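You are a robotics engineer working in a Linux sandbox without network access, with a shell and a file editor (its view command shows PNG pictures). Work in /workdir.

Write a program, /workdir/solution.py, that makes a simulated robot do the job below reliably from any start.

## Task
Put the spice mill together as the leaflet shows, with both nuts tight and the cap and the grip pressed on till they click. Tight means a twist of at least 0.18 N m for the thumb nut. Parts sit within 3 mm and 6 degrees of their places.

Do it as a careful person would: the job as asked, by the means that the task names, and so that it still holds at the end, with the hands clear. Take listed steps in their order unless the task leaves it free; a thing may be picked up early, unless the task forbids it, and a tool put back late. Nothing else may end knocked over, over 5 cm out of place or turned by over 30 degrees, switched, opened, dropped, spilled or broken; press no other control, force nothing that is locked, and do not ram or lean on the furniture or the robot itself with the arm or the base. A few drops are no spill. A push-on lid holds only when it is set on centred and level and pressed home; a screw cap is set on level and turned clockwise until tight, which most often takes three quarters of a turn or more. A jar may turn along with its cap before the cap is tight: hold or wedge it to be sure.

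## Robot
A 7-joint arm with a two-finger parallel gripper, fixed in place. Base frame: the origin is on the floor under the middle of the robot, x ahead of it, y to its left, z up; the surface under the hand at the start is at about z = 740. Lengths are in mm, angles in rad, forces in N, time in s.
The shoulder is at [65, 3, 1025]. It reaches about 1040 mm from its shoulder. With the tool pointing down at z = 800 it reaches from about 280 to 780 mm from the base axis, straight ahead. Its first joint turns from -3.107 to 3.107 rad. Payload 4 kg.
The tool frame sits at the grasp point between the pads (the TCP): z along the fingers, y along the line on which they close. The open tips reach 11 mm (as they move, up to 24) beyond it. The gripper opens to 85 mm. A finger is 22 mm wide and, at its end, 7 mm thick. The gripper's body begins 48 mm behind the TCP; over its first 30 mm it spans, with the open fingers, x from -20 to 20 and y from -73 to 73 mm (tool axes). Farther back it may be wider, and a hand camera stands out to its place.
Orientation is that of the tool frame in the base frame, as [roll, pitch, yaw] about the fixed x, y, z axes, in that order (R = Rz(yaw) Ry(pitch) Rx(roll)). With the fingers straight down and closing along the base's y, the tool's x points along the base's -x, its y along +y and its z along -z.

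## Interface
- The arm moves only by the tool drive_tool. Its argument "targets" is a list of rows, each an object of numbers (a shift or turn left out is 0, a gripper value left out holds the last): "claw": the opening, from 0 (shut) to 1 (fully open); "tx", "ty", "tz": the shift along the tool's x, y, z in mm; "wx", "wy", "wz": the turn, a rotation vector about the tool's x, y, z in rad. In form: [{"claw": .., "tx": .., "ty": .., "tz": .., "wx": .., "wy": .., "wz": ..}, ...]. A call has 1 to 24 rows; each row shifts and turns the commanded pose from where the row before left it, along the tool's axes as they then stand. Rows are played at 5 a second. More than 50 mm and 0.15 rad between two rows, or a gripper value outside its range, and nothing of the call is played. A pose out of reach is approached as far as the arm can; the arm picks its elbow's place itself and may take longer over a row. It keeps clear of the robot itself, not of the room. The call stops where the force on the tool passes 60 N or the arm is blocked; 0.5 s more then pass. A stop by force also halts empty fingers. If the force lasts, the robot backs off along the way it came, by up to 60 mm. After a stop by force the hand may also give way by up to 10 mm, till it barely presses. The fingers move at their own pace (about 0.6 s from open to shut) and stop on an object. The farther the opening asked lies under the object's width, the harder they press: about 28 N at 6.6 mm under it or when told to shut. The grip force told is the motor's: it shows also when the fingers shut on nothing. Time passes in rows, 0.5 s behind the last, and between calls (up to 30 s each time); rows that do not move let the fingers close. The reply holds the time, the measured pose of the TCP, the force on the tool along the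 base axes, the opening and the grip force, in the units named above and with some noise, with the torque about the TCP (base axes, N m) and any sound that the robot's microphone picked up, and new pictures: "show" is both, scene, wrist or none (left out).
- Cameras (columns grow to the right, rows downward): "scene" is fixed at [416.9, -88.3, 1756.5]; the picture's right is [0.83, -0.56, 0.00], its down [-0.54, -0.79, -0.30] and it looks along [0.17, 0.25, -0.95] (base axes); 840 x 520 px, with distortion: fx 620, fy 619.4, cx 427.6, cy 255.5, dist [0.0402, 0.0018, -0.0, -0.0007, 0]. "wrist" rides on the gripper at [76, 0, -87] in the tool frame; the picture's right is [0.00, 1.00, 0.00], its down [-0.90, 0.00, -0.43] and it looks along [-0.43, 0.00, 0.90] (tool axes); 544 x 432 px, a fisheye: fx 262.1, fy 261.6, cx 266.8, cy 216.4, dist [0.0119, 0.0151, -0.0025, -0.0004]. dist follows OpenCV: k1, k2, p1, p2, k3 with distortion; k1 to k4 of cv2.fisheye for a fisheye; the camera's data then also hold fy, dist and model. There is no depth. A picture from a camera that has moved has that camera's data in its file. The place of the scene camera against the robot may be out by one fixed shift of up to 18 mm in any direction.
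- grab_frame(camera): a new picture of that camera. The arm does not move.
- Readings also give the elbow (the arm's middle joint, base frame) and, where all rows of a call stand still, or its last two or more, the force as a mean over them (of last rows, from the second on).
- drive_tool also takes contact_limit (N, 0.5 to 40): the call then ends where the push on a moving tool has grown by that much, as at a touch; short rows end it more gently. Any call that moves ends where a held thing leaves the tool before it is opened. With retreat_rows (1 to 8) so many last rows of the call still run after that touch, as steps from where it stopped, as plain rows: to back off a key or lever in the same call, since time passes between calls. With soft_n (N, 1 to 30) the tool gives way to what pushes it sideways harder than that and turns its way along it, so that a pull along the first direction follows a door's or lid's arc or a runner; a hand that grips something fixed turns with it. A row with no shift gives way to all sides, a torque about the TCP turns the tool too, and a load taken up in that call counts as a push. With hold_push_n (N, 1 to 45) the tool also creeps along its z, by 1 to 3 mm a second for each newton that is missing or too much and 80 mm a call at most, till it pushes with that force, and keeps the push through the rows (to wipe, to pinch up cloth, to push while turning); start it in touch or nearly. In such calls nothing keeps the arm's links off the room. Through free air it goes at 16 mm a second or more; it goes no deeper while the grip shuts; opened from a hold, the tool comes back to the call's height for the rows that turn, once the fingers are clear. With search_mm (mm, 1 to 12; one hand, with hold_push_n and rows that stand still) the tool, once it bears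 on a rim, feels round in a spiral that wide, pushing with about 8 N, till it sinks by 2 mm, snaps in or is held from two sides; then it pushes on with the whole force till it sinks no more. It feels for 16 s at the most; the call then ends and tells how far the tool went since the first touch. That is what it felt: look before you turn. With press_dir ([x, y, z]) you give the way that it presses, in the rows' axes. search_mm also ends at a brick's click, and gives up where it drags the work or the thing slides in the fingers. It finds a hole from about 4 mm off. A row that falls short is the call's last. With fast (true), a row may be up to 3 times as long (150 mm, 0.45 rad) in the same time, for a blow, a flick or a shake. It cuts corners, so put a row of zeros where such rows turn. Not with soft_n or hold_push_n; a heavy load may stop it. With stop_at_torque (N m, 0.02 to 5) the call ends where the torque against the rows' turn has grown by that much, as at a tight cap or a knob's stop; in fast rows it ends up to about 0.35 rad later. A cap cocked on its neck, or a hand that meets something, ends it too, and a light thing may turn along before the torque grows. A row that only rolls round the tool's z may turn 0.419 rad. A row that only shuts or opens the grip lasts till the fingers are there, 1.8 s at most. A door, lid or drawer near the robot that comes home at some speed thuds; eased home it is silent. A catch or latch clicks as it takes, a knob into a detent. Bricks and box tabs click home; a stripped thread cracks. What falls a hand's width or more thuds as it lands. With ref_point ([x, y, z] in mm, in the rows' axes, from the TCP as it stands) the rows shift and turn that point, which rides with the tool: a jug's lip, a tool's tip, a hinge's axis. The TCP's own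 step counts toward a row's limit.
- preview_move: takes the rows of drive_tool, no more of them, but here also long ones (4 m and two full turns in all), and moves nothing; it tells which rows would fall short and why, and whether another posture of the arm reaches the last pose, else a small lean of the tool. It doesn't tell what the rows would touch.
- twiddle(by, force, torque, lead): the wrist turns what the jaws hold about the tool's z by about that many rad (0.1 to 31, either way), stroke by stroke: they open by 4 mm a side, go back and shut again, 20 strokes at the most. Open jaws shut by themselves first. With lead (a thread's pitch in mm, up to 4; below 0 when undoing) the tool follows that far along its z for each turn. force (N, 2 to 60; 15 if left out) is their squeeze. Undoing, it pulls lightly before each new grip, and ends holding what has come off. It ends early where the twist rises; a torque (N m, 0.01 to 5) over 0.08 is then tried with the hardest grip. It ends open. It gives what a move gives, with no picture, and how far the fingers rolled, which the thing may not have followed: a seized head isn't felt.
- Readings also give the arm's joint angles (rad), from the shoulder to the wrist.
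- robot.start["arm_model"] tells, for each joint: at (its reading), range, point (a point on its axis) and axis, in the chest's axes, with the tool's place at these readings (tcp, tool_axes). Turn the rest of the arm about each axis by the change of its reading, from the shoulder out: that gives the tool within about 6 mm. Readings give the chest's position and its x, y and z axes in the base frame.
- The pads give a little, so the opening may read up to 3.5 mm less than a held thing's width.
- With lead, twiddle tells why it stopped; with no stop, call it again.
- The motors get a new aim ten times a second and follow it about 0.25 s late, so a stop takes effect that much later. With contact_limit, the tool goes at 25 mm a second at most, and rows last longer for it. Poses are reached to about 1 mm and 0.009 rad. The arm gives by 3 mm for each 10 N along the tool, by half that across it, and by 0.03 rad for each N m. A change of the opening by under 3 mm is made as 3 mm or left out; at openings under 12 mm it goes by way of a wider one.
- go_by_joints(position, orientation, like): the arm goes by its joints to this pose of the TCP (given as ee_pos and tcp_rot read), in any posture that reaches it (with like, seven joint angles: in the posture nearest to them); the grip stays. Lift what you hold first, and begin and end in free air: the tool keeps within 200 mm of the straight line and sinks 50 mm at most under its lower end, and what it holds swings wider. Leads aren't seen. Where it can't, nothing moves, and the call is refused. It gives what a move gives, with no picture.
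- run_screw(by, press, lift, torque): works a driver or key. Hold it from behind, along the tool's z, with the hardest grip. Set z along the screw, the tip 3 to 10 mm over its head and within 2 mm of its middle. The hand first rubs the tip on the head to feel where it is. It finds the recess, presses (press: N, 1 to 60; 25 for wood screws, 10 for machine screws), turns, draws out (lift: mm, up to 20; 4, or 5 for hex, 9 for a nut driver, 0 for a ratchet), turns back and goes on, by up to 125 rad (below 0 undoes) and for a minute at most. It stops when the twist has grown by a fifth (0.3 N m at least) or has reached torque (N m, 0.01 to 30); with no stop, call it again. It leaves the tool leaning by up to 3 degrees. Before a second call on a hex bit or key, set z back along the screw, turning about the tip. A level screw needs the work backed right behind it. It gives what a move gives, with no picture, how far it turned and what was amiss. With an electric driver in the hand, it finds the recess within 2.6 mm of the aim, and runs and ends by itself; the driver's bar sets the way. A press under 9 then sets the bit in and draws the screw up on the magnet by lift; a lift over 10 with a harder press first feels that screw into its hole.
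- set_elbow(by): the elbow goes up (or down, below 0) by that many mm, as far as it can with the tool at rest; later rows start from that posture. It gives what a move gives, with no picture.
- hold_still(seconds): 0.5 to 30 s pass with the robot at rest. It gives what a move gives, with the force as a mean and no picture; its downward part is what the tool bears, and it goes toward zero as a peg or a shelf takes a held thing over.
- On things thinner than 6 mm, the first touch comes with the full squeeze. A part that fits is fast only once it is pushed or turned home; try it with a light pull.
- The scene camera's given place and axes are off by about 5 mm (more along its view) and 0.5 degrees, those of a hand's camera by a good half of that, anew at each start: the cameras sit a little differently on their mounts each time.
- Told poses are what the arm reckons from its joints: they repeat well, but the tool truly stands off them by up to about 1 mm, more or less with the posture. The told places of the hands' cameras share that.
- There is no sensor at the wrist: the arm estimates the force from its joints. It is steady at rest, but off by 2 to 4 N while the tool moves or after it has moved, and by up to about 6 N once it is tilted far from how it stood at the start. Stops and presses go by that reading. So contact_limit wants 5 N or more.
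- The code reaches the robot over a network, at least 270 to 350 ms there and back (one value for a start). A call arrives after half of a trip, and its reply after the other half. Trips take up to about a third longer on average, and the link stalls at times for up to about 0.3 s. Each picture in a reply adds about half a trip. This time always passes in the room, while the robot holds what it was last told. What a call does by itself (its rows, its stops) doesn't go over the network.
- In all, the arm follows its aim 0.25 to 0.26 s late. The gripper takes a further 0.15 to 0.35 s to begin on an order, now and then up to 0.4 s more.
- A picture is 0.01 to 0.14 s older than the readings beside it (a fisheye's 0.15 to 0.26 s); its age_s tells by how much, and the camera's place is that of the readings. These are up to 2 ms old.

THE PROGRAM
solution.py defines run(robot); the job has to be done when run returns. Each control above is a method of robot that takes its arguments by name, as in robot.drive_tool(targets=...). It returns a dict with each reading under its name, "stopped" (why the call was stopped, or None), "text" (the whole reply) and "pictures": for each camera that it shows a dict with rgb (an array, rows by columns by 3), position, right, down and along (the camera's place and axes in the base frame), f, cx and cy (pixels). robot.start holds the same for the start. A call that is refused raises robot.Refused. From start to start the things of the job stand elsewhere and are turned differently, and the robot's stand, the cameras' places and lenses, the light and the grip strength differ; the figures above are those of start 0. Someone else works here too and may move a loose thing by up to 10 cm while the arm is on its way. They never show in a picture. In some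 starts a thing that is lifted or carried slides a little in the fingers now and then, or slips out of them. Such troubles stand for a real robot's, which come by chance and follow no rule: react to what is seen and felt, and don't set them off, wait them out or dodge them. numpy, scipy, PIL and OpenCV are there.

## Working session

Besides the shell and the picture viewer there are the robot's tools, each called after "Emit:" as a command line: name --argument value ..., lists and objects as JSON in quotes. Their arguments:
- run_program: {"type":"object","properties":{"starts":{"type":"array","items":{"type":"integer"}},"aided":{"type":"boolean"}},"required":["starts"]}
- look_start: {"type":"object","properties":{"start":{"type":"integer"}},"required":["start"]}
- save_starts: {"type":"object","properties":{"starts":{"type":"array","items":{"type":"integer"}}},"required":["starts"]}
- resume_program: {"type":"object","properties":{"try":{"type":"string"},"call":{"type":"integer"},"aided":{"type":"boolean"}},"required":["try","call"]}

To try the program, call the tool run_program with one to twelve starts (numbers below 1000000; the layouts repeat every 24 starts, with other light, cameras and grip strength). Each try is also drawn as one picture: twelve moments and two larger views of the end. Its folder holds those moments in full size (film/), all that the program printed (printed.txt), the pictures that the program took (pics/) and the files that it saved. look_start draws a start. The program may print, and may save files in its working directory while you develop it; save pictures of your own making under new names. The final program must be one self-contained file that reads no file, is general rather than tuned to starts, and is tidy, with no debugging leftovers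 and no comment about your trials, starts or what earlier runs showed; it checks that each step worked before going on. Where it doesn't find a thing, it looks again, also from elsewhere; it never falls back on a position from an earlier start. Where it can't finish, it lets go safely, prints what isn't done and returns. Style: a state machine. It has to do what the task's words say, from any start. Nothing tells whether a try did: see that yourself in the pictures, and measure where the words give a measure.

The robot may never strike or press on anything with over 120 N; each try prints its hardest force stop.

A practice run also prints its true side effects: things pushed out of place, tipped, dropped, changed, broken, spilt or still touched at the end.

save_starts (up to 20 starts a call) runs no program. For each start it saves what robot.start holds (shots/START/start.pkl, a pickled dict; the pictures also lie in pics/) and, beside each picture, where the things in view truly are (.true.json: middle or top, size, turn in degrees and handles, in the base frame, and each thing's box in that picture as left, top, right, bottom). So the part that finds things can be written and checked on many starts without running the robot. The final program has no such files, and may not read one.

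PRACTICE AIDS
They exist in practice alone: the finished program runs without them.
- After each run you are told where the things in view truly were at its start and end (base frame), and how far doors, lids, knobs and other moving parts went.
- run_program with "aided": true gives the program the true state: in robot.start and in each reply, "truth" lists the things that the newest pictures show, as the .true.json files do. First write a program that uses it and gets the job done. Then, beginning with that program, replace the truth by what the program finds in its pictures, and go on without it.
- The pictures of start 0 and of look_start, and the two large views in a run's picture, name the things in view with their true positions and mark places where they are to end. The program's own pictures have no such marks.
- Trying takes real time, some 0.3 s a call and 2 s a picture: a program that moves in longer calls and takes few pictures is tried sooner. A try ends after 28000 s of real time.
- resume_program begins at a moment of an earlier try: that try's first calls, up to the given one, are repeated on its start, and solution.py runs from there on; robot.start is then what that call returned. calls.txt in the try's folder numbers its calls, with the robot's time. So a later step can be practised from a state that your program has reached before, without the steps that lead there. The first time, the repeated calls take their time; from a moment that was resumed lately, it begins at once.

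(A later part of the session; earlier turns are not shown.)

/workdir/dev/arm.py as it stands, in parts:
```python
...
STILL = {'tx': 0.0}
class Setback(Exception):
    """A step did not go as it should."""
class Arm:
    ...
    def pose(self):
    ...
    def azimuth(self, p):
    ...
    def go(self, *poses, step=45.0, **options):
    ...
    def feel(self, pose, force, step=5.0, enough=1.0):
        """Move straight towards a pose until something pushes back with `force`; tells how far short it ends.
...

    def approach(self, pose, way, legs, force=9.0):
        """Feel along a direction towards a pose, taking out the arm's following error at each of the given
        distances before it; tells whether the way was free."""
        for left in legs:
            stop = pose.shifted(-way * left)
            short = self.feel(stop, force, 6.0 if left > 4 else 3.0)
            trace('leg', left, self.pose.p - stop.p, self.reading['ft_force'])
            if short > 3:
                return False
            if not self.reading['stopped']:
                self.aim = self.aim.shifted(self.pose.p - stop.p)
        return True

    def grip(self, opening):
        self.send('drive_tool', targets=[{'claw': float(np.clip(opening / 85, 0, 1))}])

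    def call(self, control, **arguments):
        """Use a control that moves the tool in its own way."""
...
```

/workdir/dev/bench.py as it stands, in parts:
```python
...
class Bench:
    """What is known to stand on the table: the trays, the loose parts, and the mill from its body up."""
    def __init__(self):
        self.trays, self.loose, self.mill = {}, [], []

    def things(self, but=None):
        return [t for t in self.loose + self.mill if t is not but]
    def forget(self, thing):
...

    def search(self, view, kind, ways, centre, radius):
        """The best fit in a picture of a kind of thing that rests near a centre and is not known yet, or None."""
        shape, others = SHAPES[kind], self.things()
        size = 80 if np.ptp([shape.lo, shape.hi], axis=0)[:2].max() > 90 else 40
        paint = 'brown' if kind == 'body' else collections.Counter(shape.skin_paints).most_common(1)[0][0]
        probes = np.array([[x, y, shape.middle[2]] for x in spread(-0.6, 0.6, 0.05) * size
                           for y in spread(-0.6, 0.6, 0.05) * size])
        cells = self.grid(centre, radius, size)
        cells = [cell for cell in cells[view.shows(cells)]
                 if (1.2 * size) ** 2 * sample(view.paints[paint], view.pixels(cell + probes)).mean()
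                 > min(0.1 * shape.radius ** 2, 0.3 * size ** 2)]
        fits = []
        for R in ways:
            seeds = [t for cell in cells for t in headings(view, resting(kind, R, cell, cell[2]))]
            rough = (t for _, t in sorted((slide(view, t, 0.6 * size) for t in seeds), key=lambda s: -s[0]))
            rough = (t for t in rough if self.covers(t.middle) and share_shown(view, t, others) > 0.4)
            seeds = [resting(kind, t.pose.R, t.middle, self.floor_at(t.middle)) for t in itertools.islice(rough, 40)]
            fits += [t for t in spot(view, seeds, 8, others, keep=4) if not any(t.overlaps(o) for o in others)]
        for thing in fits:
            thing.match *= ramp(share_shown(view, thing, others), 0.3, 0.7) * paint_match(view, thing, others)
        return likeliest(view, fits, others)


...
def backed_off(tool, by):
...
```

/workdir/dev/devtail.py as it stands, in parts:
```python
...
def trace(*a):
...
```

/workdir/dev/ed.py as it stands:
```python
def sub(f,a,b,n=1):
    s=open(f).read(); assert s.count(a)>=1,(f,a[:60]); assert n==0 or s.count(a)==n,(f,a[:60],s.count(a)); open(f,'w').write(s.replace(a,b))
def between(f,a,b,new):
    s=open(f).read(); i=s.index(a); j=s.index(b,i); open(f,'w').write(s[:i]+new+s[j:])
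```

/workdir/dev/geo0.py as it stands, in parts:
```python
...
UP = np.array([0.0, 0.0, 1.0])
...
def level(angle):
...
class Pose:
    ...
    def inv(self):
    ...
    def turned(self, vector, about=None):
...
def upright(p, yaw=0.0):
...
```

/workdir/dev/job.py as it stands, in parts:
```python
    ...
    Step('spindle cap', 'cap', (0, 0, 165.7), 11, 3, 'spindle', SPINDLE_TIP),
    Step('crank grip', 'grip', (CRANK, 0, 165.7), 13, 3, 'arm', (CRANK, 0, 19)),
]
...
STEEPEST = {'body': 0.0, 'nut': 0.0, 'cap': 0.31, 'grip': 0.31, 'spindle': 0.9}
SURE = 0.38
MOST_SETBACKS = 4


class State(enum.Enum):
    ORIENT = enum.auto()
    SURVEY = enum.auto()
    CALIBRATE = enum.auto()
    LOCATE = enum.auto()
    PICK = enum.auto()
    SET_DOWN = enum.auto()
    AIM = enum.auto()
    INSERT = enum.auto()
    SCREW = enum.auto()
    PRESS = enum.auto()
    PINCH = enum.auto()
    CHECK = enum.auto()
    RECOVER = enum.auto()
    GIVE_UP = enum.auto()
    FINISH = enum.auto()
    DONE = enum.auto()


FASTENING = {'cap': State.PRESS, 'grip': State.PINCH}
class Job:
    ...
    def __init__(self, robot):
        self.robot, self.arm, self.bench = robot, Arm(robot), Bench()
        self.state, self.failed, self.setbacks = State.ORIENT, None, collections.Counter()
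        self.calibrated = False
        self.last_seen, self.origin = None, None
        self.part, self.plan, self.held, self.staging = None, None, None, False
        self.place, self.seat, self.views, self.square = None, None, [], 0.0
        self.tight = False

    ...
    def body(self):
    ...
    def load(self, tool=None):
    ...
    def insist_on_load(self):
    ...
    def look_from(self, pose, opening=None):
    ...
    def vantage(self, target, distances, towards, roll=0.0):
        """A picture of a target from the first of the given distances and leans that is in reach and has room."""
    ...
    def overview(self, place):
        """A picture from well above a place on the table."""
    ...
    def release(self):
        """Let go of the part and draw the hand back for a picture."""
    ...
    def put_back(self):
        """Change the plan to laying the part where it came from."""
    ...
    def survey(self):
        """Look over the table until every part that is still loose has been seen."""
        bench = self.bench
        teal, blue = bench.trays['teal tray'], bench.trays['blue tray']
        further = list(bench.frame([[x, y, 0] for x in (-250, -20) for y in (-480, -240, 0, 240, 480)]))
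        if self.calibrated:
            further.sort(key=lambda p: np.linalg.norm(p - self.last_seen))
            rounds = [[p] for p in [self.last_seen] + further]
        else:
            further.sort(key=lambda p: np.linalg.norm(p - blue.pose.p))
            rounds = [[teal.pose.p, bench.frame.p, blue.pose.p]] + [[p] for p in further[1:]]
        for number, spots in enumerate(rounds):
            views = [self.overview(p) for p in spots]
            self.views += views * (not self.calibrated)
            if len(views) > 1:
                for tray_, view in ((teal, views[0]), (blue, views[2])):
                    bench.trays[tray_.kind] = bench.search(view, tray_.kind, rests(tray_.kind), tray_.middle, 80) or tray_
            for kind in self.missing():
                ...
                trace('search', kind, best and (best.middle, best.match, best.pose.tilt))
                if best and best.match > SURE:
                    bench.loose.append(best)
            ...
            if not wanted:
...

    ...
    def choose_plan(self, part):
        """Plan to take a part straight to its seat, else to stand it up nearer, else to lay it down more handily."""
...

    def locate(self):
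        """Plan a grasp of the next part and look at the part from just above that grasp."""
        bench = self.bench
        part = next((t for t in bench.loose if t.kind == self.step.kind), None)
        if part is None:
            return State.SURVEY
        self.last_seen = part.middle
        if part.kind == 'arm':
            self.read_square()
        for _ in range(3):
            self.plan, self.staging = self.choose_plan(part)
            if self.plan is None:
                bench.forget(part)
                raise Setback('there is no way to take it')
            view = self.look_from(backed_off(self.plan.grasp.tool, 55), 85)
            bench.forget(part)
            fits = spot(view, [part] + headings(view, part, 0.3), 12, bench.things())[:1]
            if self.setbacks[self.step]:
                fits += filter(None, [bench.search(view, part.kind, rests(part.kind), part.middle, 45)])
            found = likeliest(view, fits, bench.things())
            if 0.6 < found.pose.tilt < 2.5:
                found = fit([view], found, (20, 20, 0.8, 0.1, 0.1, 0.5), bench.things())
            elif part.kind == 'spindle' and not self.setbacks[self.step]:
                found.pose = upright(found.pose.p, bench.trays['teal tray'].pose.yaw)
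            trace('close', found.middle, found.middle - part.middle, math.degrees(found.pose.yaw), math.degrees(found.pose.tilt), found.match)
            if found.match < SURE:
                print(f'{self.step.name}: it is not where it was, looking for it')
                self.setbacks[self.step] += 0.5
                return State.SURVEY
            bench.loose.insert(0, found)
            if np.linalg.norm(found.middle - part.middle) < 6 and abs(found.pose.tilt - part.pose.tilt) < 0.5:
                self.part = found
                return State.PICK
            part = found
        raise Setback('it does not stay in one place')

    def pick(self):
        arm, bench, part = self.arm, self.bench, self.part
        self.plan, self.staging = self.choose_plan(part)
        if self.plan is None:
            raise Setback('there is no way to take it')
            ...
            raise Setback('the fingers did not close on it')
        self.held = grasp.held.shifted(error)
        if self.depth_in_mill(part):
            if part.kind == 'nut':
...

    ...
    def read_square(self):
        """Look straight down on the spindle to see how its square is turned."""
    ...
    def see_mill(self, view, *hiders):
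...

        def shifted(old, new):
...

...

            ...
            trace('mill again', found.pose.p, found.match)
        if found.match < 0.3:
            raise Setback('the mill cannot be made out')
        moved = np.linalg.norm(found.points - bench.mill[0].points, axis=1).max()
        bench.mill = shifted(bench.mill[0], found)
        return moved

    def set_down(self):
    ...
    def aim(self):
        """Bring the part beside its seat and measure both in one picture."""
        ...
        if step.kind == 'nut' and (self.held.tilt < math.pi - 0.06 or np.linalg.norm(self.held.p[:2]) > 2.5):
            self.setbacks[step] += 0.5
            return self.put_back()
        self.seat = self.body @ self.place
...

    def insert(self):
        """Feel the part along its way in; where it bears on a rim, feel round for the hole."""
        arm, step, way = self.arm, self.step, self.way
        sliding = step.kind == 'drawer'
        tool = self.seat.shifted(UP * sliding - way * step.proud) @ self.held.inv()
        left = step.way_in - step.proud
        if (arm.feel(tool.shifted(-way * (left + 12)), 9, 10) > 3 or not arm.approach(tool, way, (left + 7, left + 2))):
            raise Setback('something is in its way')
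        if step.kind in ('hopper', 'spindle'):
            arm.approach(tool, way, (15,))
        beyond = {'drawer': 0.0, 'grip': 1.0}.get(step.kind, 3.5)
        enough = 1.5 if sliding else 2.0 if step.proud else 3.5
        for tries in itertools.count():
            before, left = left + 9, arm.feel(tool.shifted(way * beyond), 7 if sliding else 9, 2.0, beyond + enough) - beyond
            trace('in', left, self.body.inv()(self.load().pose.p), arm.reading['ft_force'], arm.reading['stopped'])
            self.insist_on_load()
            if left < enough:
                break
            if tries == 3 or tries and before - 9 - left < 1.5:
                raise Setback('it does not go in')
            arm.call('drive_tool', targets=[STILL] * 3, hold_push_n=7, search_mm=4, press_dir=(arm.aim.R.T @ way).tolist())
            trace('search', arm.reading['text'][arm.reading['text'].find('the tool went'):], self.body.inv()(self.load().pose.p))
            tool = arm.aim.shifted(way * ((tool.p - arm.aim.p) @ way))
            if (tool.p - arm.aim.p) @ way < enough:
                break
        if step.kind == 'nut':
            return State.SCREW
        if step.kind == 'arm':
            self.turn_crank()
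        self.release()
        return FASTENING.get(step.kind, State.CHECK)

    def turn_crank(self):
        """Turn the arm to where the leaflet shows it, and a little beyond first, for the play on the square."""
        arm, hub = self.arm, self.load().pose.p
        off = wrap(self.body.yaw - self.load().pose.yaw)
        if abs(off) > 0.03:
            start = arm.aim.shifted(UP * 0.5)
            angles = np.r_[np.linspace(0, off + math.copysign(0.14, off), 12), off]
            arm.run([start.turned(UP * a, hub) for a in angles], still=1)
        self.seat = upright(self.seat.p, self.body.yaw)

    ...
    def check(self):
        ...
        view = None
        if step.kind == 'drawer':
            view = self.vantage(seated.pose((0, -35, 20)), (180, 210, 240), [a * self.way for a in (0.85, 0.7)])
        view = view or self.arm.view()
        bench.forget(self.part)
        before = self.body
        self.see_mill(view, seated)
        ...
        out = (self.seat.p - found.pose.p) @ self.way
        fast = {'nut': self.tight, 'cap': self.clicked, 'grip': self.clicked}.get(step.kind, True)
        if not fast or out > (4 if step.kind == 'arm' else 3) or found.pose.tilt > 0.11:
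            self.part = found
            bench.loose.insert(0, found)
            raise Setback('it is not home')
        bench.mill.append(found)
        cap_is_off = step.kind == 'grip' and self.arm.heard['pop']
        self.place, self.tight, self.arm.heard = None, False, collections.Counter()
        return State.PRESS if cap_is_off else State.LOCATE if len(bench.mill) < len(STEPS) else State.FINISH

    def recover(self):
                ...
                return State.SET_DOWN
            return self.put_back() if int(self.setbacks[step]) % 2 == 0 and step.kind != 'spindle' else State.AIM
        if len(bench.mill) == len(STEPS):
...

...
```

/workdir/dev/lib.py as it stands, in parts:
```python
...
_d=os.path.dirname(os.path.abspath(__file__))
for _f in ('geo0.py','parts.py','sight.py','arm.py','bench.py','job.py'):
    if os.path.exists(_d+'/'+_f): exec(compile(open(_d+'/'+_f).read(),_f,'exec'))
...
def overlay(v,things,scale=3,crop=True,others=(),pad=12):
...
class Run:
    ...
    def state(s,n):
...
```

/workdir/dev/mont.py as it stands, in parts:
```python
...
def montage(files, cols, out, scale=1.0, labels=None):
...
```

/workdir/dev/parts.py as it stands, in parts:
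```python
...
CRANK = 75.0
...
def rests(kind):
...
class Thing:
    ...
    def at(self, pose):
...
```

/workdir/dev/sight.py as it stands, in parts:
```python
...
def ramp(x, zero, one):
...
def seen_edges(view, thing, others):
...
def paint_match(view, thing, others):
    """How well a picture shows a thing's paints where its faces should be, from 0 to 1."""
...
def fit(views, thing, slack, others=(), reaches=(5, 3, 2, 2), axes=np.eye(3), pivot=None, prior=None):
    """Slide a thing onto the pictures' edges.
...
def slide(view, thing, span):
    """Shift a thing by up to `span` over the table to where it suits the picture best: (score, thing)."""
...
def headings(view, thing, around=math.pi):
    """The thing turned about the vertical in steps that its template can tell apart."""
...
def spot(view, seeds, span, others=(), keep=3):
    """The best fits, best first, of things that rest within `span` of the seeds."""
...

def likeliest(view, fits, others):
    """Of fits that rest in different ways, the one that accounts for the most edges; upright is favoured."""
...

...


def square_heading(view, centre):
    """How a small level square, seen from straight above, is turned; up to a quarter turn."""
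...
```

Emit:
run_program --starts '[5,0,7]'

```text
start 5: the program ran to its end; ended at 297 s after 123 calls; force stops 0; side effects: mill nut is still touched; picture: runs/016_start5/film.png
truly, at the start (base frame, mm): spice mill body middle [612.0, -139.0, 792.0], turned -153.0 degrees; spice catcher middle [661.0, 185.0, 762.0], turned -95.0 degrees; mill deck middle [753.0, 138.0, 756.0], turned -95.0 degrees; grinding ring middle [567.0, 93.0, 755.0], turned -95.0 degrees; grinding spindle middle [651.0, 76.0, 805.0], turned -95.0 degrees; brass hopper middle [744.0, -370.0, 767.0], turned -90.0 degrees; hopper cover middle [654.0, -310.0, 750.0], turned -90.0 degrees; red collar middle [654.0, -390.0, 750.0], turned -90.0 degrees; crank arm middle [562.0, -329.0, 756.0], turned -90.0 degrees; thumb nut middle [579.0, 232.0, 752.0], turned -95.0 degrees; thumb nut middle [574.0, 170.0, 752.0], turned -95.0 degrees; spindle cap middle [654.0, -450.0, 753.0], turned -90.0 degrees; crank grip middle [623.0, -456.0, 758.0], turned 54.0 degrees
truly, at the end (base frame, mm): spice mill body middle [548.0, -102.0, 792.0], turned -103.0 degrees; spice catcher middle [661.0, 185.0, 762.0], turned -95.0 degrees; mill deck middle [753.0, 138.0, 756.0], turned -95.0 degrees; grinding ring middle [567.0, 93.0, 755.0], turned -95.0 degrees; brass hopper middle [744.0, -370.0, 767.0], turned -90.0 degrees; hopper cover middle [654.0, -310.0, 750.0], turned -90.0 degrees; red collar middle [654.0, -390.0, 750.0], turned -90.0 degrees; crank arm middle [562.0, -329.0, 756.0], turned -90.0 degrees; thumb nut middle [579.0, 232.0, 752.0], turned -95.0 degrees; thumb nut middle [562.0, -46.0, 854.0], turned 147.0 degrees; spindle cap middle [654.0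, -450.0, 753.0], turned -90.0 degrees; crank grip middle [623.0, -456.0, 758.0], turned 54.0 degrees; teal mill tray middle [662.0, 145.0, 749.0], turned -95.0 degrees; blue mill tray middle [652.0, -370.0, 746.0], turned -90.0 degrees; spice mill leaflet middle [928.0, -125.0, 873.0], turned -90.0 degrees

start 0: the program ran to its end; ended at 313 s after 129 calls; force stops 0; side effects: mill nut is still touched; picture: runs/016_start0/film.png
truly, at the start (base frame, mm): spice mill body middle [618.0, 80.0, 792.0], turned -61.0 degrees; spice catcher middle [668.0, 382.0, 762.0], turned -93.0 degrees; mill deck middle [762.0, 337.0, 756.0], turned -93.0 degrees; grinding ring middle [578.0, 286.0, 755.0], turned -93.0 degrees; grinding spindle middle [662.0, 272.0, 805.0], turned -93.0 degrees; brass hopper middle [754.0, -172.0, 767.0], turned -92.0 degrees; hopper cover middle [665.0, -109.0, 750.0], turned -92.0 degrees; red collar middle [663.0, -189.0, 750.0], turned -92.0 degrees; crank arm middle [571.0, -194.0, 756.0], turned -62.0 degrees; thumb nut middle [585.0, 426.0, 752.0], turned -93.0 degrees; thumb nut middle [582.0, 364.0, 752.0], turned -93.0 degrees; spindle cap middle [661.0, -249.0, 753.0], turned -92.0 degrees; crank grip middle [491.0, -104.0, 753.0], turned 49.0 degrees; blue mill tray middle [662.0, -169.0, 746.0], turned -92.0 degrees
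truly, at the end (base frame, mm): spice mill body middle [551.0, 94.0, 792.0], turned -78.0 degrees; spice catcher middle [668.0, 382.0, 762.0], turned -93.0 degrees; mill deck middle [762.0, 337.0, 756.0], turned -93.0 degrees; grinding ring middle [578.0, 286.0, 755.0], turned -93.0 degrees; grinding spindle middle [662.0, 272.0, 805.0], turned -93.0 degrees; brass hopper middle [754.0, -172.0, 767.0], turned -92.0 degrees; hopper cover middle [665.0, -109.0, 750.0], turned -92.0 degrees; red collar middle [663.0, -189.0, 750.0], turned -92.0 degrees; crank arm middle [571.0, -194.0, 756.0], turned -62.0 degrees; thumb nut middle [585.0, 426.0, 752.0], turned -93.0 degrees; thumb nut middle [543.0, 159.0, 855.0], turned 155.0 degrees; spindle cap middle [661.0, -249.0, 753.0], turned -92.0 degrees; crank grip middle [491.0, -104.0, 753.0], turned 49.0 degrees; teal mill tray middle [671.0, 342.0, 749.0], turned -93.0 degrees; blue mill tray middle [662.0, -169.0, 746.0], turned -92.0 degrees; spice mill leaflet middle [927.0, 80.0, 873.0], turned -90.0 degrees

start 7: the program ran to its end; ended at 307 s after 124 calls; force stops 0; side effects: mill nut is still touched; picture: runs/016_start7/film.png
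truly, at the start (base frame, mm): spice mill body middle [684.0, -18.0, 792.0], turned 164.0 degrees; spice catcher middle [668.0, 259.0, 762.0], turned -92.0 degrees; mill deck middle [762.0, 215.0, 756.0], turned -92.0 degrees; grinding ring middle [578.0, 162.0, 755.0], turned -92.0 degrees; grinding spindle middle [662.0, 149.0, 805.0], turned -92.0 degrees; brass hopper middle [744.0, -270.0, 767.0], turned -90.0 degrees; hopper cover middle [654.0, -210.0, 750.0], turned -90.0 degrees; red collar middle [654.0, -290.0, 750.0], turned -90.0 degrees; crank arm middle [572.0, -277.0, 756.0], turned -73.0 degrees; thumb nut middle [584.0, 302.0, 752.0], turned -92.0 degrees; thumb nut middle [581.0, 240.0, 752.0], turned -92.0 degrees; spindle cap middle [654.0, -350.0, 753.0], turned -90.0 degrees; crank grip middle [483.0, -322.0, 753.0], turned 141.0 degrees; blue mill tray middle [652.0, -270.0, 746.0], turned -90.0 degrees; tea towel middle [442.0, -599.0, 764.0], its own corners [[556.0, -615.0, 741.0], [463.0, -570.0, 741.0], [324.0, -645.0, 741.0], [390.0, -558.0, 741.0]], 19% lying open
truly, at the end (base frame, mm): spice mill body middle [563.0, -22.0, 792.0], turned -92.0 degrees; spice catcher middle [668.0, 259.0, 762.0], turned -92.0 degrees; mill deck middle [762.0, 215.0, 756.0], turned -92.0 degrees; grinding ring middle [578.0, 162.0, 755.0], turned -92.0 degrees; grinding spindle middle [662.0, 149.0, 805.0], turned -92.0 degrees; brass hopper middle [744.0, -270.0, 767.0], turned -90.0 degrees; hopper cover middle [654.0, -210.0, 750.0], turned -90.0 degrees; red collar middle [654.0, -290.0, 750.0], turned -90.0 degrees; crank arm middle [572.0, -277.0, 756.0], turned -73.0 degrees; thumb nut middle [569.0, 43.0, 859.0], turned 157.0 degrees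; thumb nut middle [581.0, 240.0, 752.0], turned -92.0 degrees; spindle cap middle [654.0, -350.0, 753.0], turned -90.0 degrees; crank grip middle [483.0, -322.0, 753.0], turned 141.0 degrees; teal mill tray middle [670.0, 218.0, 749.0], turned -92.0 degrees; blue mill tray middle [652.0, -270.0, 746.0], turned -90.0 degrees; spice mill leaflet middle [927.0, -11.0, 873.0], turned -89.0 degrees
```

```bash
cd /workdir/runs; for s in 5 0 7; do grep -h -E "EXP|SETB| load " 016_start$s/trace.txt | sed -E 's/  +/ /g' | cut -c1-170; done
```

```text
[17] load [-0.98 0.61 -0.06] [ 0. -0. 0.] 0.53 (0.51, 0.35, 0.36, 0.27, 0.28, 0.46, 0.28)
[28] load [ 1.26 1.04 -0. ] [-0. 0. 0.] 0.56 (0.49, 0.49, 0.37, 0.19, 0.07, 0.09, 0.51)
[37] EXP 0 0 0 [-69.3 -0.97 101.2 ] [-69.3 -0.97 101.2 ] rise 4.10 (1.40, 0.10, -1.30) 23.90 None
[44] EXP 0 0 0.70 [-69.4 -0.22 100.7 ] [-68.42 -1.03 100.5 ] rise 2.00 (1.00, -0.20, -13.00) 23.90 None
[46] EXP undone 4.60 None
[53] EXP 0 0 1.80 [-68.75 0.03 101.21] [-68.58 -2.11 100.81] rise 1.90 (-0.60, 2.10, -12.10) 23.90 None
[55] EXP undone 5.30 None
[61] EXP 0.80 0 1.80 [-68.16 0.16 101.91] [-68.21 -2.01 101.51] rise 1.00 (-0.80, 0.60, -12.10) 23.90 None
[63] EXP undone 5.30 None
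[69] EXP -0.80 0 1.80 [-69.39 0.14 102. ] [-70.17 -1.67 101.51] rise 3.40 (0.00, 1.20, -13.50) 23.90 None
[75] EXP 0 0.80 1.80 [-67.73 0.27 103.3 ] [-68.9 0.71 100.61] rise 6.50 (0.50, 0.60, -1.20) 23.90 None
[82] EXP 0 -0.80 1.80 [-67.63 -0.34 100.5 ] [-68.28 -0.92 100.39] rise 6.50 (0.50, 0.10, -1.20) 23.90 None
[89] EXP 1.60 0 1.80 [-67.01 -0.35 100.4 ] [-67.25 -0.13 100.5 ] rise 5.50 (1.60, 0.80, -1.70) 23.90 None
[96] EXP -1.60 0 1.80 [-69.44 0.19 104.51] [-69.84 0.47 104.4 ] rise 7.00 (1.50, -0.10, -1.00) 23.90 None
[103] EXP 0 1.60 1.80 [-67.61 1.73 100.41] [-68.13 1.58 100.49] rise 6.30 (0.50, 0.10, -1.60) 23.90 None
[110] EXP 0 -1.60 1.80 [-68.03 -1.28 100.2 ] [-68.66 -1.93 100.39] rise 5.60 (1.40, -0.20, -2.00) 23.90 None
[116] EXP 2.40 0 1.80 [-64.73 -0.45 100.5 ] [-65.18 -0.23 100.4 ] rise 6.30 (1.00, 1.00, -1.50) 23.90 None
[123] EXP 0 2.40 1.80 [-68.22 2.92 100.2 ] [-68.11 2.4 100.49] rise 5.80 (0.80, 0.60, -0.50) 23.90 None
[18] load [-0.68 -0.91 -0.05] [-0.01 -0. -0. ] 0.60 (0.58, 0.42, 0.42, 0.37, 0.27, 0.46, 0.45)
[29] load [-0.6 -0.18 0.01] [0. 0. 0.] 0.67 (0.65, 0.53, 0.12, 0.06, 0.18, 0.66, 0.64)
[39] EXP 0 0 0 [-68.56 -1.39 102.32] [-68.56 -1.39 102.32] rise 4.30 (0.20, -0.20, -0.80) 24.10 None
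[45] EXP 0 0 0.70 [-69.15 -0.62 102.11] [-68.01 -0.98 101.81] rise 0.30 (1.50, -0.80, -12.90) 24.10 None
[47] EXP undone 4.70 None
[53] EXP 0 0 1.80 [-68.88 -0.13 102.31] [-67.33 -1.89 102.31] rise 0.00 (2.10, -2.30, -10.10) 24.10 None
[55] EXP undone 4.50 None
[61] EXP 0.80 0 1.80 [-68.67 0.82 102.91] [-66.69 -1.44 102.41] rise 0.90 (1.20, -0.60, -12.80) 24.10 None
[63] EXP undone 4.20 None
[69] EXP -0.80 0 1.80 [-69.51 0.08 103.21] [-67.75 -2.17 102.91] rise 0.20 (0.50, 1.20, -13.10) 24.10 None
[71] EXP undone 3.10 None
[78] EXP 0 0.80 1.80 [-67.79 0.97 104.51] [-67.07 0.99 104.51] rise 5.50 (0.10, 0.20, -2.80) 24.10 None
[85] EXP 0 -0.80 1.80 [-67.9 -1.05 104.81] [-68.83 -1.98 102.91] rise 1.20 (-0.80, 0.80, -13.10) 24.10 None
[87] EXP undone 4.90 None
[94] EXP 1.60 0 1.80 [-66.52 0.22 104.81] [-66.08 0.46 104.81] rise 4.70 (0.50, -0.10, -1.50) 24.10 None
[101] EXP -1.60 0 1.80 [-69.8 -0.49 104.81] [-68.65 0.82 105.21] rise 6.70 (0.80, 1.60, -1.10) 24.10 None
[108] EXP 0 1.60 1.80 [-67.92 2.25 105.31] [-66.38 2.63 105.11] rise 6.10 (1.30, 2.90, -1.90) 24.10 None
[115] EXP 0 -1.60 1.80 [-68.1 -0.61 105.01] [-67.4 -0.57 105.11] rise 5.30 (-1.50, 0.70, -0.80) 24.10 None
[122] EXP 2.40 0 1.80 [-66.63 -0.1 105.11] [-66.19 1. 105.11] rise 5.40 (0.90, 0.00, -2.20) 24.10 None
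[129] EXP 0 2.40 1.80 [-67.94 2.69 105.01] [-66.67 3.52 105.01] rise 4.30 (1.50, 0.50, -2.40) 24.10 None
[17] load [-0.17 -0.17 1.47] [ 0.01 0.01 -0. ] 0.53 (0.50, 0.50, 0.34, 0.34, 0.27, 0.49, 0.49)
[28] load [-1.66 0.64 0. ] [ 0. 0. -0.] 0.59 (0.34, 0.14, 0.08, 0.11, 0.16, 0.50, 0.06)
[39] EXP 0 0 0 [-67.07 -0.23 101.51] [-67.07 -0.23 101.51] rise 4.90 (-2.30, -1.40, -2.10) 23.90 None
[46] EXP 0 0 0.70 [-67.88 0.03 102.11] [-67.78 1.27 101.81] rise 6.30 (-1.90, -0.90, 0.40) 23.90 None
[53] EXP 0 0 1.80 [-67.92 0.36 101.59] [-67.5 0.61 101.51] rise 5.90 (-1.20, -0.30, -0.90) 23.90 None
[60] EXP 0.80 0 1.80 [-67.29 -0.47 101.4 ] [-66.73 -0.46 101.41] rise 6.60 (-0.30, -0.20, -0.40) 23.90 None
[66] EXP -0.80 0 1.80 [-68.68 -0.26 101.49] [-68.13 1.18 101.61] rise 6.20 (0.10, -0.10, -0.40) 23.90 None
[73] EXP 0 0.80 1.80 [-67.94 0.45 101.6 ] [-67.59 0.4 101.51] rise 6.60 (-1.60, -0.40, -0.60) 23.90 None
[79] EXP 0 -0.80 1.80 [-68.26 -0.23 101.51] [-67.86 0.47 101.6 ] rise 6.50 (-1.70, -1.80, -1.10) 23.90 None
[86] EXP 1.60 0 1.80 [-66.52 0.19 101.61] [-66.75 0.26 101.5 ] rise 7.00 (-2.60, -0.50, 0.20) 23.90 None
[93] EXP -1.60 0 1.80 [-68.72 -0.49 102.51] [-69.73 -1.6 99.51] rise 0.10 (-1.70, 1.00, -11.80) 23.90 None
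[95] EXP undone 4.70 None
[101] EXP 0 1.60 1.80 [-68.87 0.78 100.8 ] [-69.84 -0.16 99.31] rise 0.60 (-2.00, 2.00, -9.40) 23.90 None
[103] EXP undone 6.00 None
[109] EXP 0 -1.60 1.80 [-68.55 -1.2 101. ] [-70.59 -0.22 99. ] rise 0.80 (1.10, 2.80, -8.60) 23.90 None
[111] EXP undone 5.90 None
[117] EXP 2.40 0 1.80 [-65.25 -0.52 100.9 ] [-65.69 0.42 100.81] rise 5.50 (-1.60, -1.70, -0.40) 23.90 None
[124] EXP 0 2.40 1.80 [-68.15 1.95 101.51] [-68.34 2.91 100.9 ] rise 8.10 (-1.40, -1.30, 1.40) 23.90 None
```

```bash
cd /workdir/runs; for d in 0*; do [ -f $d/trace.txt ] || continue; n=$(grep -c " closed " $d/trace.txt); grep -E "left the tool|slipped out|SETBACK it cannot be made" $d/trace.txt | grep -v SETBACK.stopped | head -3 | while read l; do c=$(echo "$l" | sed -E 's/^\[([0-9]+)\].*/\1/'); p=$(awk -v c=$c '/ closed /{n=substr($1,2)+0; if(n<=c) p=n} END{print p}' $d/trace.txt); st=$(awk -v c=$c '/== /{n=substr($1,2)+0; if(n<c) p=$3" "$4" "$5} END{print p}' $d/trace.txt); echo "$d picks=$n call $c (closed at $p) $st | $(sed -n ${p}p $d/calls.txt | cut -d' ' -f2) $(sed -n ${c}p $d/calls.txt| cut -d' ' -f2) $(echo $l | cut -c1-60)"; done; done; echo; for d in 01[1-6]*; do grep -H " load " $d/trace.txt | sed -E 's/\(.*//' | awk '{gsub(/[][]/," "); if ($5>2.2 || $7>0.1 || $7<-0.1) print}' | cut -c1-100; done; ls -d 0* | wc -l; cat 0*/trace.txt | grep -c " closed "
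```

```text
008_start3 picks=2 call 26 (closed at 23) AIM spice catcher | 97.4 106.4 [26] SETBACK it cannot be made out in the fingers
012_start3 picks=2 call 27 (closed at 25) AIM spice catcher | 109.6 112.0 [27] stopped: drive_tool stopped in row 1: the held thing le
013_start9 picks=16 call 106 (closed at 105) PICK first thumb | 306.0 307.6 [106] stopped: drive_tool stopped in row 3: the held thing l
013_start9 picks=16 call 115 (closed at 114) PICK first thumb | 325.0 326.6 [115] stopped: drive_tool stopped in row 3: the held thing l
015_start9 picks=6 call 92 (closed at 90) AIM hopper t=275 | 273.9 278.4 [92] stopped: drive_tool stopped in row 10: the held thing l

43
229
```

```bash
cd /workdir/dev && python - <<'E'
from ed import *
between('sight.py','def likeliest','def square_heading','''def likeliest(views, fits, others):
    """Of fits that rest in different ways, the one that accounts for the most edges; upright is favoured."""
    def evidence(thing):
        length = sum(len(seen_edges(view, thing, others)[0]) for view in views)
        return (thing.match - 0.25) * length ** 0.75 * (1.25 if thing.pose.tilt < 0.1 else 1.0)

    return max(fits, key=evidence, default=None)


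def fit_askew(views, sightings, others):
    """The best fit of a thing that may lie raised or tilted on something, from guesses that each view gave."""
    def refit(thing, pose):
        return fit(views, thing.at(pose), (5, 5, 5, 0.15, 0.15, 0.15), others, (6, 4, 3, 2))

    seeds = []
    for view, guesses in zip(views, sightings):
        for guess, up in itertools.product(guesses, (0, 3, 6, 9, 13, 18)):
            ray = view.place.p - guess.middle
            seeds.append(guess.at(guess.pose.shifted(ray * up / ray[2])))
    seeds.sort(key=lambda t: -sum(slide(view, t, 2.5)[0] for view in views))
    fits = [refit(seed, seed.pose) for seed in seeds[:14]]
    for _ in range(2 * bool(fits)):
        best = likeliest(views, fits, others)
        tilt = min(7 / best.shape.radius, 0.4)
        fits += [refit(best, best.pose.turned(level(k * math.pi / 3) * tilt, best.middle)) for k in range(6)]
    return likeliest(views, fits, others)


''')
sub('bench.py','''    def search(self, view, kind, ways, centre, radius):
        """The best fit in a picture of a kind of thing that rests near a centre and is not known yet, or None."""
''','''    def search(self, view, kind, ways, centre, radius):
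        """The best of the sightings, or None."""
        return likeliest([view], self.sightings(view, kind, ways, centre, radius), self.things())

    def sightings(self, view, kind, ways, centre, radius):
        """Fits in a picture of a kind of thing that rests near a centre and is not known yet."""
''')
sub('bench.py',"        return likeliest(view, fits, others)\n","        return fits\n")
sub('job.py',"likeliest(view, fits","likeliest([view], fits")
E
cat > t12.py <<'E'
from lib import *
ims=[]
for run,ns,kind in (('015_start5',(134,135),'nut'),('015_start5',(143,144),'nut'),('015_start9',(96,97),'hopper'),('015_start9',(102,103),'hopper')):
    r=Run(run); views=[r.view(n) for n in ns]; st=r.state(ns[0])
    b=Bench(); vars(b).update(st['bench']); part=next(t for t in b.loose if t.kind==kind); b.forget(part)
    t0=time.time()
    S=[b.sightings(v,kind,rests(kind),part.middle,45) for v in views]; t1=time.time()
    f=fit_askew(views,S,b.things())
    print(run,[len(s) for s in S],f.middle,f.pose.R[:,2],math.degrees(f.pose.yaw),f.match,t1-t0,time.time()-t1)
    ims+=[overlay(v,[f],3,True,pad=20) for v in views]
montage(ims,4,'m1.png')
E
python t12.py
```

```text
015_start5 [18, 21] [ 767.78 -135.65  754.29] [-0.89  0.45  0.02] 66.79793947940037 0.5207242747561927 1.0415632724761963 0.7790586948394775
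015_start5 [18, 22] [ 764.42 -133.12  753.12] [ 0.92 -0.39 -0.02] 156.18072846939927 0.548610926463549 1.0358965396881104 1.094355821609497
015_start9 [16, 12] [ 444.9  -526.68  775.71] [0.07 0.07 1.  ] 9.357838992853535 0.7016290548833908 2.200207233428955 4.6693642139434814
015_start9 [15, 12] [ 444.62 -526.39  775.49] [0.07 0.07 1.  ] 9.306860311831858 0.7151834741648824 1.907331943511963 4.361237525939941
```

View /workdir/dev/m1.png

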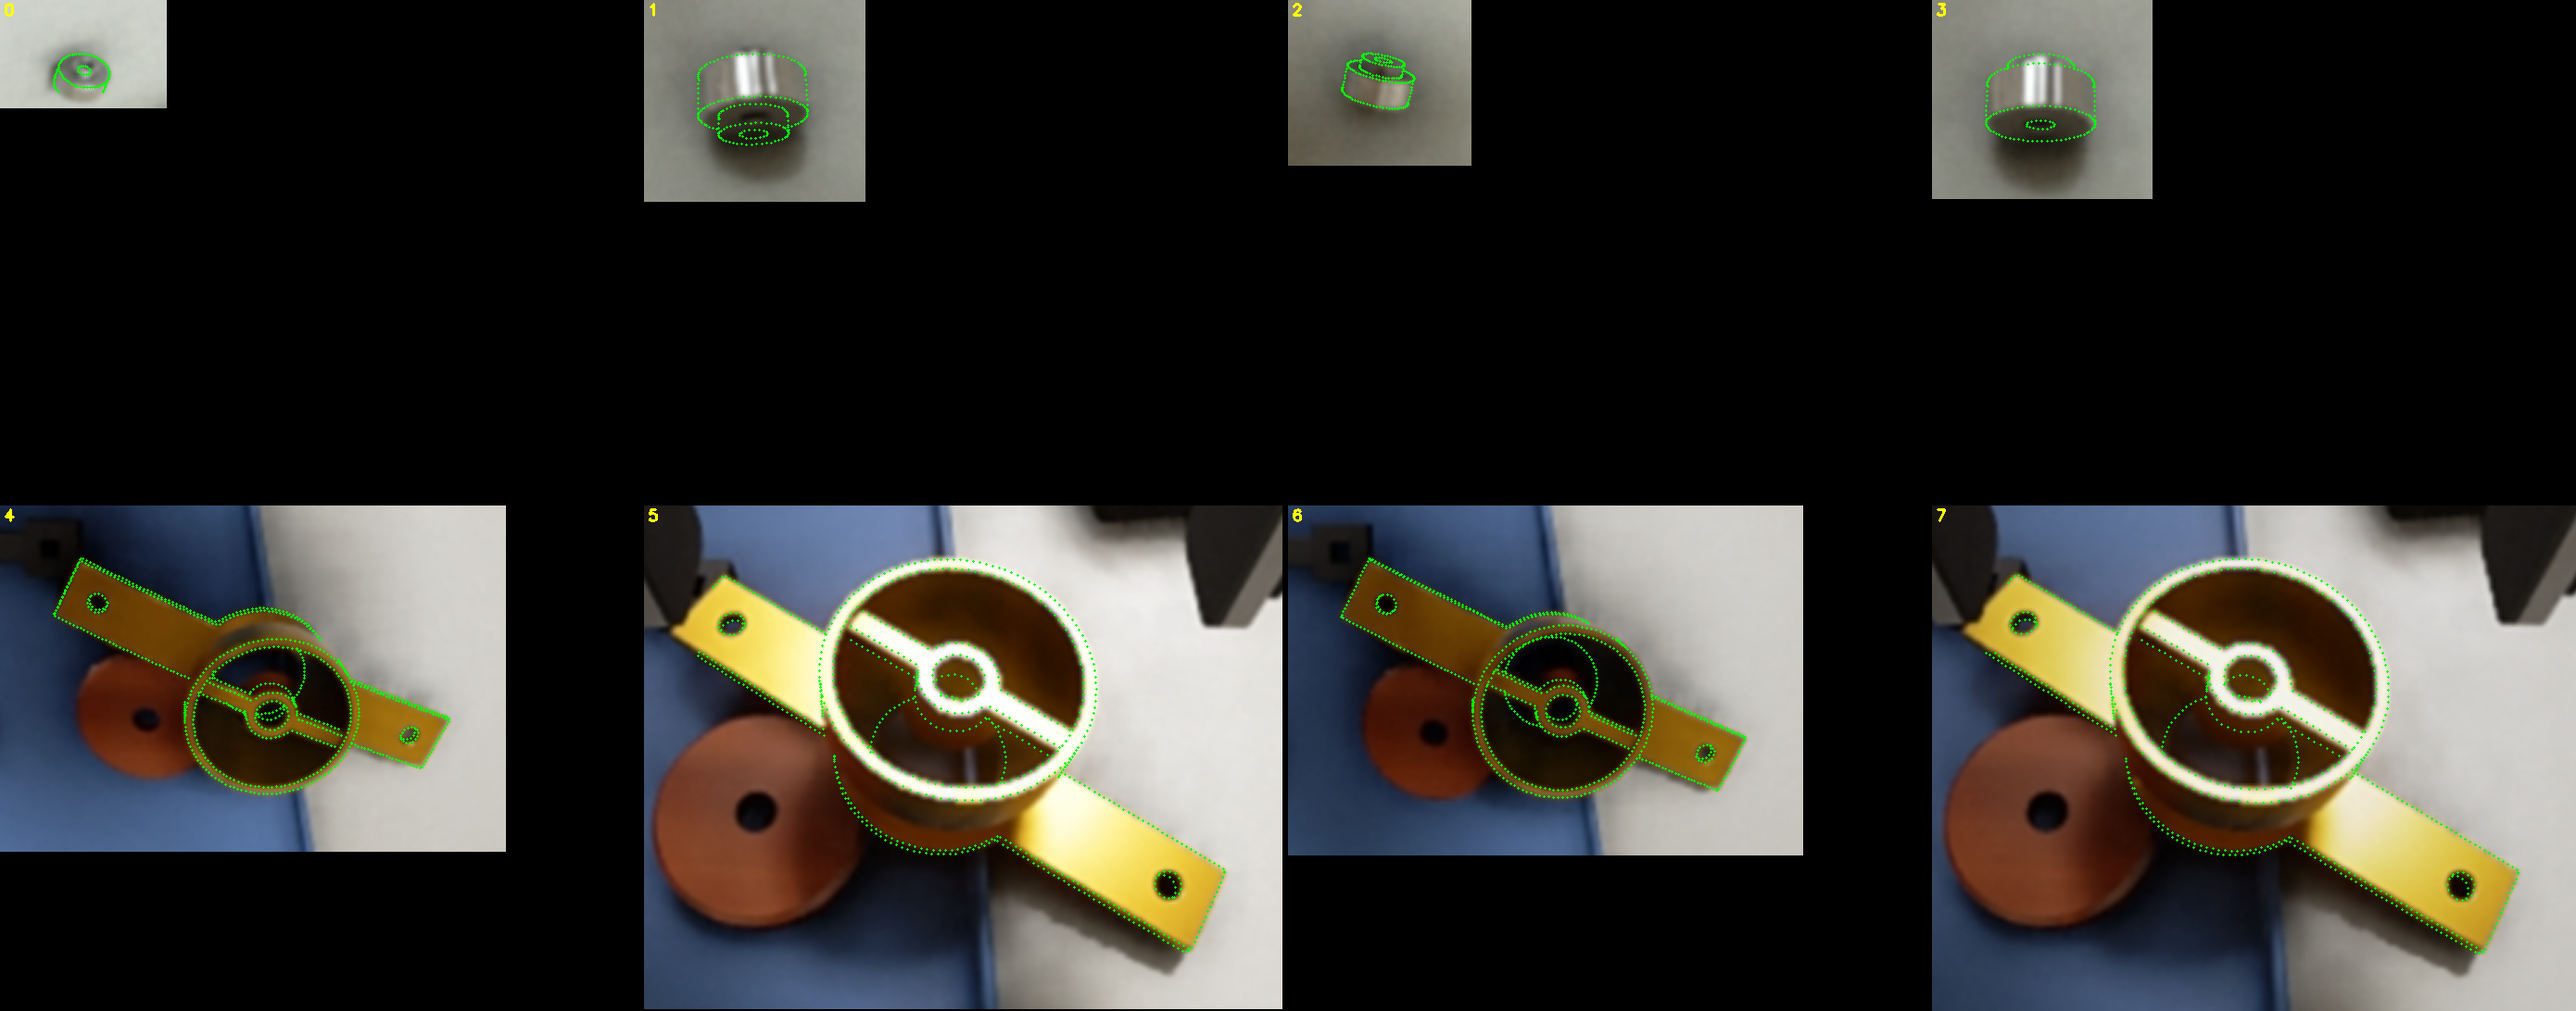

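```bash
cd /workdir/dev && python - <<'E'
from ed import *
# arm: only a touch counts as being in the way
between('arm.py',"    def approach(self","    def grip(self",'''    def approach(self, pose, way, legs, force=9.0):
        """Feel along a direction towards a pose, taking out the arm's following error at each of the given
        distances before it; tells whether the way was free."""
        for left in legs:
            stop = pose.shifted(-way * left)
            short = self.feel(stop, force, 6.0 if left > 4 else 3.0)
            trace('leg', left, self.pose.p - stop.p, self.reading['ft_force'])
            if (stop.p - self.aim.p) @ way > 2.5 or short > 12:
                return False
            if not self.reading['stopped']:
                self.aim = self.aim.shifted(self.pose.p - stop.p)
        return True

''')
sub('bench.py',"        self.trays, self.loose, self.mill = {}, [], []\n","        self.trays, self.loose, self.mill = {}, [], []\n        self.false_leads = []\n")
sub('bench.py',"        return fits\n","        return [t for t in fits if all(np.linalg.norm(t.middle - p) > 12 for p in self.false_leads)]\n")
sub('job.py',"MOST_SETBACKS = 4\n","MOST_SETBACKS, MOST_PICKS = 6, 9\n")
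sub('job.py',"        self.calibrated = False\n","        self.calibrated, self.picks = False, collections.Counter()\n")
sub('job.py',"if best and best.match > SURE:","if best and best.match > (0.28 if self.calibrated and kind == self.step.kind else SURE):")
between('job.py',"    def locate(self","    def pick(self",'''    def locate(self):
        """Find the step's part exactly, from just above where the fingers will take it."""
        bench = self.bench
        part = next((t for t in bench.loose if t.kind == self.step.kind), None)
        if part is None:
            return State.SURVEY
        if part.kind == 'arm':
            self.read_square()
        if self.setbacks[self.step]:
            return State.EXAMINE
        self.last_seen = part.middle
        for _ in range(3):
            self.plan, self.staging = self.choose_plan(part)
            view = self.look_from(backed_off(self.plan.grasp.tool, 55), 85)
            bench.forget(part)
            found = spot(view, [part] + headings(view, part, 0.3), 12, bench.things())[0]
            if 0.6 < found.pose.tilt < 2.5:
                found = fit([view], found, (20, 20, 0.8, 0.1, 0.1, 0.5), bench.things())
            elif part.kind == 'spindle':
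                found.pose = upright(found.pose.p, bench.trays['teal tray'].pose.yaw)
            trace('close', found.middle, found.middle - part.middle, math.degrees(found.pose.yaw), math.degrees(found.pose.tilt), found.match)
            if found.match < 0.45:
                raise Setback('it is not clearly where it was')
            bench.loose.insert(0, found)
            if np.linalg.norm(found.middle - part.middle) < 6:
                self.part = found
                return State.PICK
            part = found
        raise Setback('it does not stay in one place')

    def examine(self):
        """Look from three sides at a part that has fallen or been moved, and may lie askew on something."""
        bench = self.bench
        part = next(t for t in bench.loose if t.kind == self.step.kind)
        out, near = level(self.arm.azimuth(part.middle)), 150 + 0.5 * part.shape.radius
        views = [self.vantage(part.middle, (near, near + 30, near + 70), [a * out for a in leans], roll)
                 for roll, leans in ((-1.5, (0, 0.25, 0.5, 0.8)), (0, (0, 0.2, 0.7, 0.9)), (1.5, (0, 0.25, 0.5, 0.8)))]
        views = [view for view in views if view] or [self.overview(part.middle)]
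        bench.forget(part)
        guesses = [[part] + bench.sightings(view, part.kind, rests(part.kind), part.middle, 45) for view in views]
        found = fit_askew(views, guesses, bench.things())
        trace('examined', len(views), found.middle, found.middle - part.middle, math.degrees(found.pose.yaw), math.degrees(found.pose.tilt), found.match)
        if found.match * ramp(np.mean([paint_match(view, found, bench.things()) for view in views]), 0, 0.5) < SURE:
            bench.false_leads.append(part.middle)
            raise Setback('it is not where it seemed to be')
        self.part, self.last_seen = found, found.middle
        bench.loose.insert(0, found)
        return State.PICK

''')
sub('job.py',"    PICK = enum.auto()\n","    EXAMINE = enum.auto()\n    PICK = enum.auto()\n")
sub('job.py',"""        self.plan, self.staging = self.choose_plan(part)
        if self.plan is None:
            raise Setback('there is no way to take it')
        grasp, opening, _ = self.plan
""","""        self.picks[self.step] += 1
        if self.picks[self.step] > MOST_PICKS:
            return State.GIVE_UP
        self.plan, self.staging = self.choose_plan(part)
        grasp, opening, _ = self.plan
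""")
sub('job.py',"        self.held = grasp.held.shifted(error)\n","        self.held, bench.false_leads = grasp.held.shifted(error), []\n")
sub('job.py',"            self.setbacks[step] += 0.5\n            return self.put_back()","            return self.put_back()")
sub('job.py',"int(self.setbacks[step]) % 2 == 0","self.setbacks[step] % 2 == 0")
sub('job.py',"(CRANK, 0, 165.7), 13, 3,","(CRANK, 0, 165.7), 13, 6,")
between('job.py',"    def insert(self","    def turn_crank",'''    def insert(self):
        """Bring the part to the mouth of its way in, push it in and let go."""
        arm, step, way = self.arm, self.step, self.way
        tool = self.seat.shifted(UP * (step.kind == 'drawer') - way * step.proud) @ self.held.inv()
        left = step.way_in - step.proud
        if arm.feel(tool.shifted(-way * (left + 12)), 9, 10) > 8 or not arm.approach(tool, way, (left + 7, left + 2)):
            raise Setback('something is in its way')
        if step.kind in ('hopper', 'spindle'):
            arm.approach(tool, way, (15,))
        self.push_in(tool)
        if step.kind == 'nut':
            self.start_thread()
            return State.SCREW
        if step.kind == 'arm':
            self.turn_crank()
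        if step.kind == 'grip' and arm.heard['pop']:
            self.push_in(arm.aim.shifted(way * 7))
        self.release()
        return FASTENING.get(step.kind, State.CHECK)

    def push_in(self, tool):
        """Feel along the way in until the tool is at a pose; where the part bears on a rim, feel round for the hole."""
        arm, way, left = self.arm, self.way, math.inf
        force, beyond, enough = PUSHES.get(self.step.kind, (9, 3.5, 3.5))
        for tries in itertools.count():
            before, left = left, arm.feel(tool.shifted(way * beyond), force, 2.0, beyond + enough) - beyond
            trace('in', left, self.body.inv()(self.load().pose.p), arm.reading['ft_force'], arm.reading['stopped'])
            self.insist_on_load()
            if left < enough:
                return
            if tries == 3 or before - left < 1.5:
                raise Setback('it does not go in')
            self.feel_round()
            tool = arm.aim.shifted(way * ((tool.p - arm.aim.p) @ way))
            if (tool.p - arm.aim.p) @ way < enough:
                return

    def feel_round(self):
        arm = self.arm
        arm.call('drive_tool', targets=[STILL] * 3, hold_push_n=7, search_mm=4, press_dir=(arm.aim.R.T @ self.way).tolist())
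        trace('search', arm.reading['text'][arm.reading['text'].find('the tool went'):], self.body.inv()(self.load().pose.p))

    def start_thread(self):
        """Turn the nut on by the wrist, and make sure by a light pull that it has taken the thread."""
        arm = self.arm
        for tries in range(4):
            if tries:
                self.feel_round()
            arm.call('drive_tool', targets=[{'wz': 0.25}] * 4, hold_push_n=6, ref_point=self.held.p.tolist())
            arm.go(arm.aim.shifted(UP * 4.8), step=1.6, still=3)
            self.insist_on_load()
            trace('pull', arm.reading['mean force'], self.body.inv()(self.load().pose.p))
            if arm.reading['mean force'][2] < -5:
                arm.go(arm.aim.shifted(-UP * 3))
                return
            arm.go(arm.aim.turned(UP * 1.0, self.load().pose.p))
            arm.feel(arm.aim.shifted(-UP * 8), 7, 1.0, 8)
        raise Setback('it does not take the thread')

''')
sub('job.py',"SURE = 0.38\n","""# How a part is pushed in: the force, how far past its seat the tool aims, and how short of the seat is near enough.
PUSHES = {'drawer': (7, 0, 1.5), 'nut': (7, 3.5, 4.5), 'cap': (9, 3.5, 2), 'grip': (7, 0, 2)}
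SURE = 0.38
""")
# check: fastened parts have proof of their own
sub('job.py',"""        if found.match < 0.3:
            self.last_seen = self.seat.p
            raise Setback('it is not on the mill')
        out = (self.seat.p - found.pose.p) @ self.way
        fast = {'nut': self.tight, 'cap': self.clicked, 'grip': self.clicked}.get(step.kind, True)
""","""        fast = {'nut': self.tight, 'cap': self.clicked, 'grip': self.clicked}.get(step.kind, True)
        if step.proud and fast and (found.match < 0.45 or step.kind != 'nut'):
            found = seated
        elif found.match < 0.3:
            self.last_seen = self.seat.p
            raise Setback('it is not on the mill')
        out = (self.seat.p - found.pose.p) @ self.way
""")
sub('job.py',"""        if step.kind == 'drawer':
            view = self.vantage(seated.pose((0, -35, 20)), (180, 210, 240), [a * self.way for a in (0.85, 0.7)])
""","""        if step.kind == 'drawer':
            view = self.vantage(seated.pose((0, -35, 20)), (180, 210, 240), [a * self.way for a in (0.85, 0.7)])
        if step.kind == 'grip':
            view = self.vantage(seated.middle, (170, 200, 240), [a * self.body.R[:, 1] for a in (0, 0.2)])
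""")
E
sed -n '/def choose_plan/,/def locate/p' job.py; grep -h " close " ../runs/015_start{1,2,4,6,7,8}/trace.txt | awk '{print $NF}' | sort -n | head -14 | tr '\n' ' '
```

```text
    def choose_plan(self, part):
        """Plan to take a part straight to its seat, else to stand it up nearer, else to lay it down more handily."""
        arm, bench, kind = self.arm, self.bench, part.kind
        if kind == 'body':
            return plan_move(arm, bench, part, self.workplaces(part), 0.6, HOLDS[kind]), True
        for yaw in (self.square, self.square - math.copysign(math.pi / 2, self.square)) if kind == 'arm' else (0,):
            seats = alike(kind, self.body @ upright(self.step.seat, yaw))
            holds = HOLDS[kind][:1] if kind == 'arm' else HOLDS[kind]
            plan = plan_move(arm, bench, part, seats, STEEPEST.get(kind, 0.6) + 0.02, holds)
            if plan:
                return plan, False
        spots = self.staging_spots(part)
        standing, lying = [], []
        for p in spots:
            standing.append([resting(kind, turn(UP * a), p, p[2]).pose for a in np.arange(24) * math.pi / 12 + part.pose.yaw])
            R = part.pose.R if part.pose.tilt < 2.4 else turn([0, math.pi / 2, 0])
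            turns = [turn(UP * (arm.azimuth(p) + a - heading(R[:, 2]))) @ R for a in (-2.0, 2.0)]
            lying.append([pose for R in turns for pose in alike(kind, resting(kind, R, p, p[2]).pose)])
        for goals in standing * (kind != 'spindle') + lying * (part.pose.tilt > 0.6):
            plan = plan_move(arm, bench, part, goals, 0.75, HOLDS[kind])
            if plan:
                return plan, True
        return None, False

    def locate(self):
it 0.21 0.23 0.27 0.27 0.27 0.29 0.32 0.35 0.54 0.55 0.57 0.58 0.58 
```

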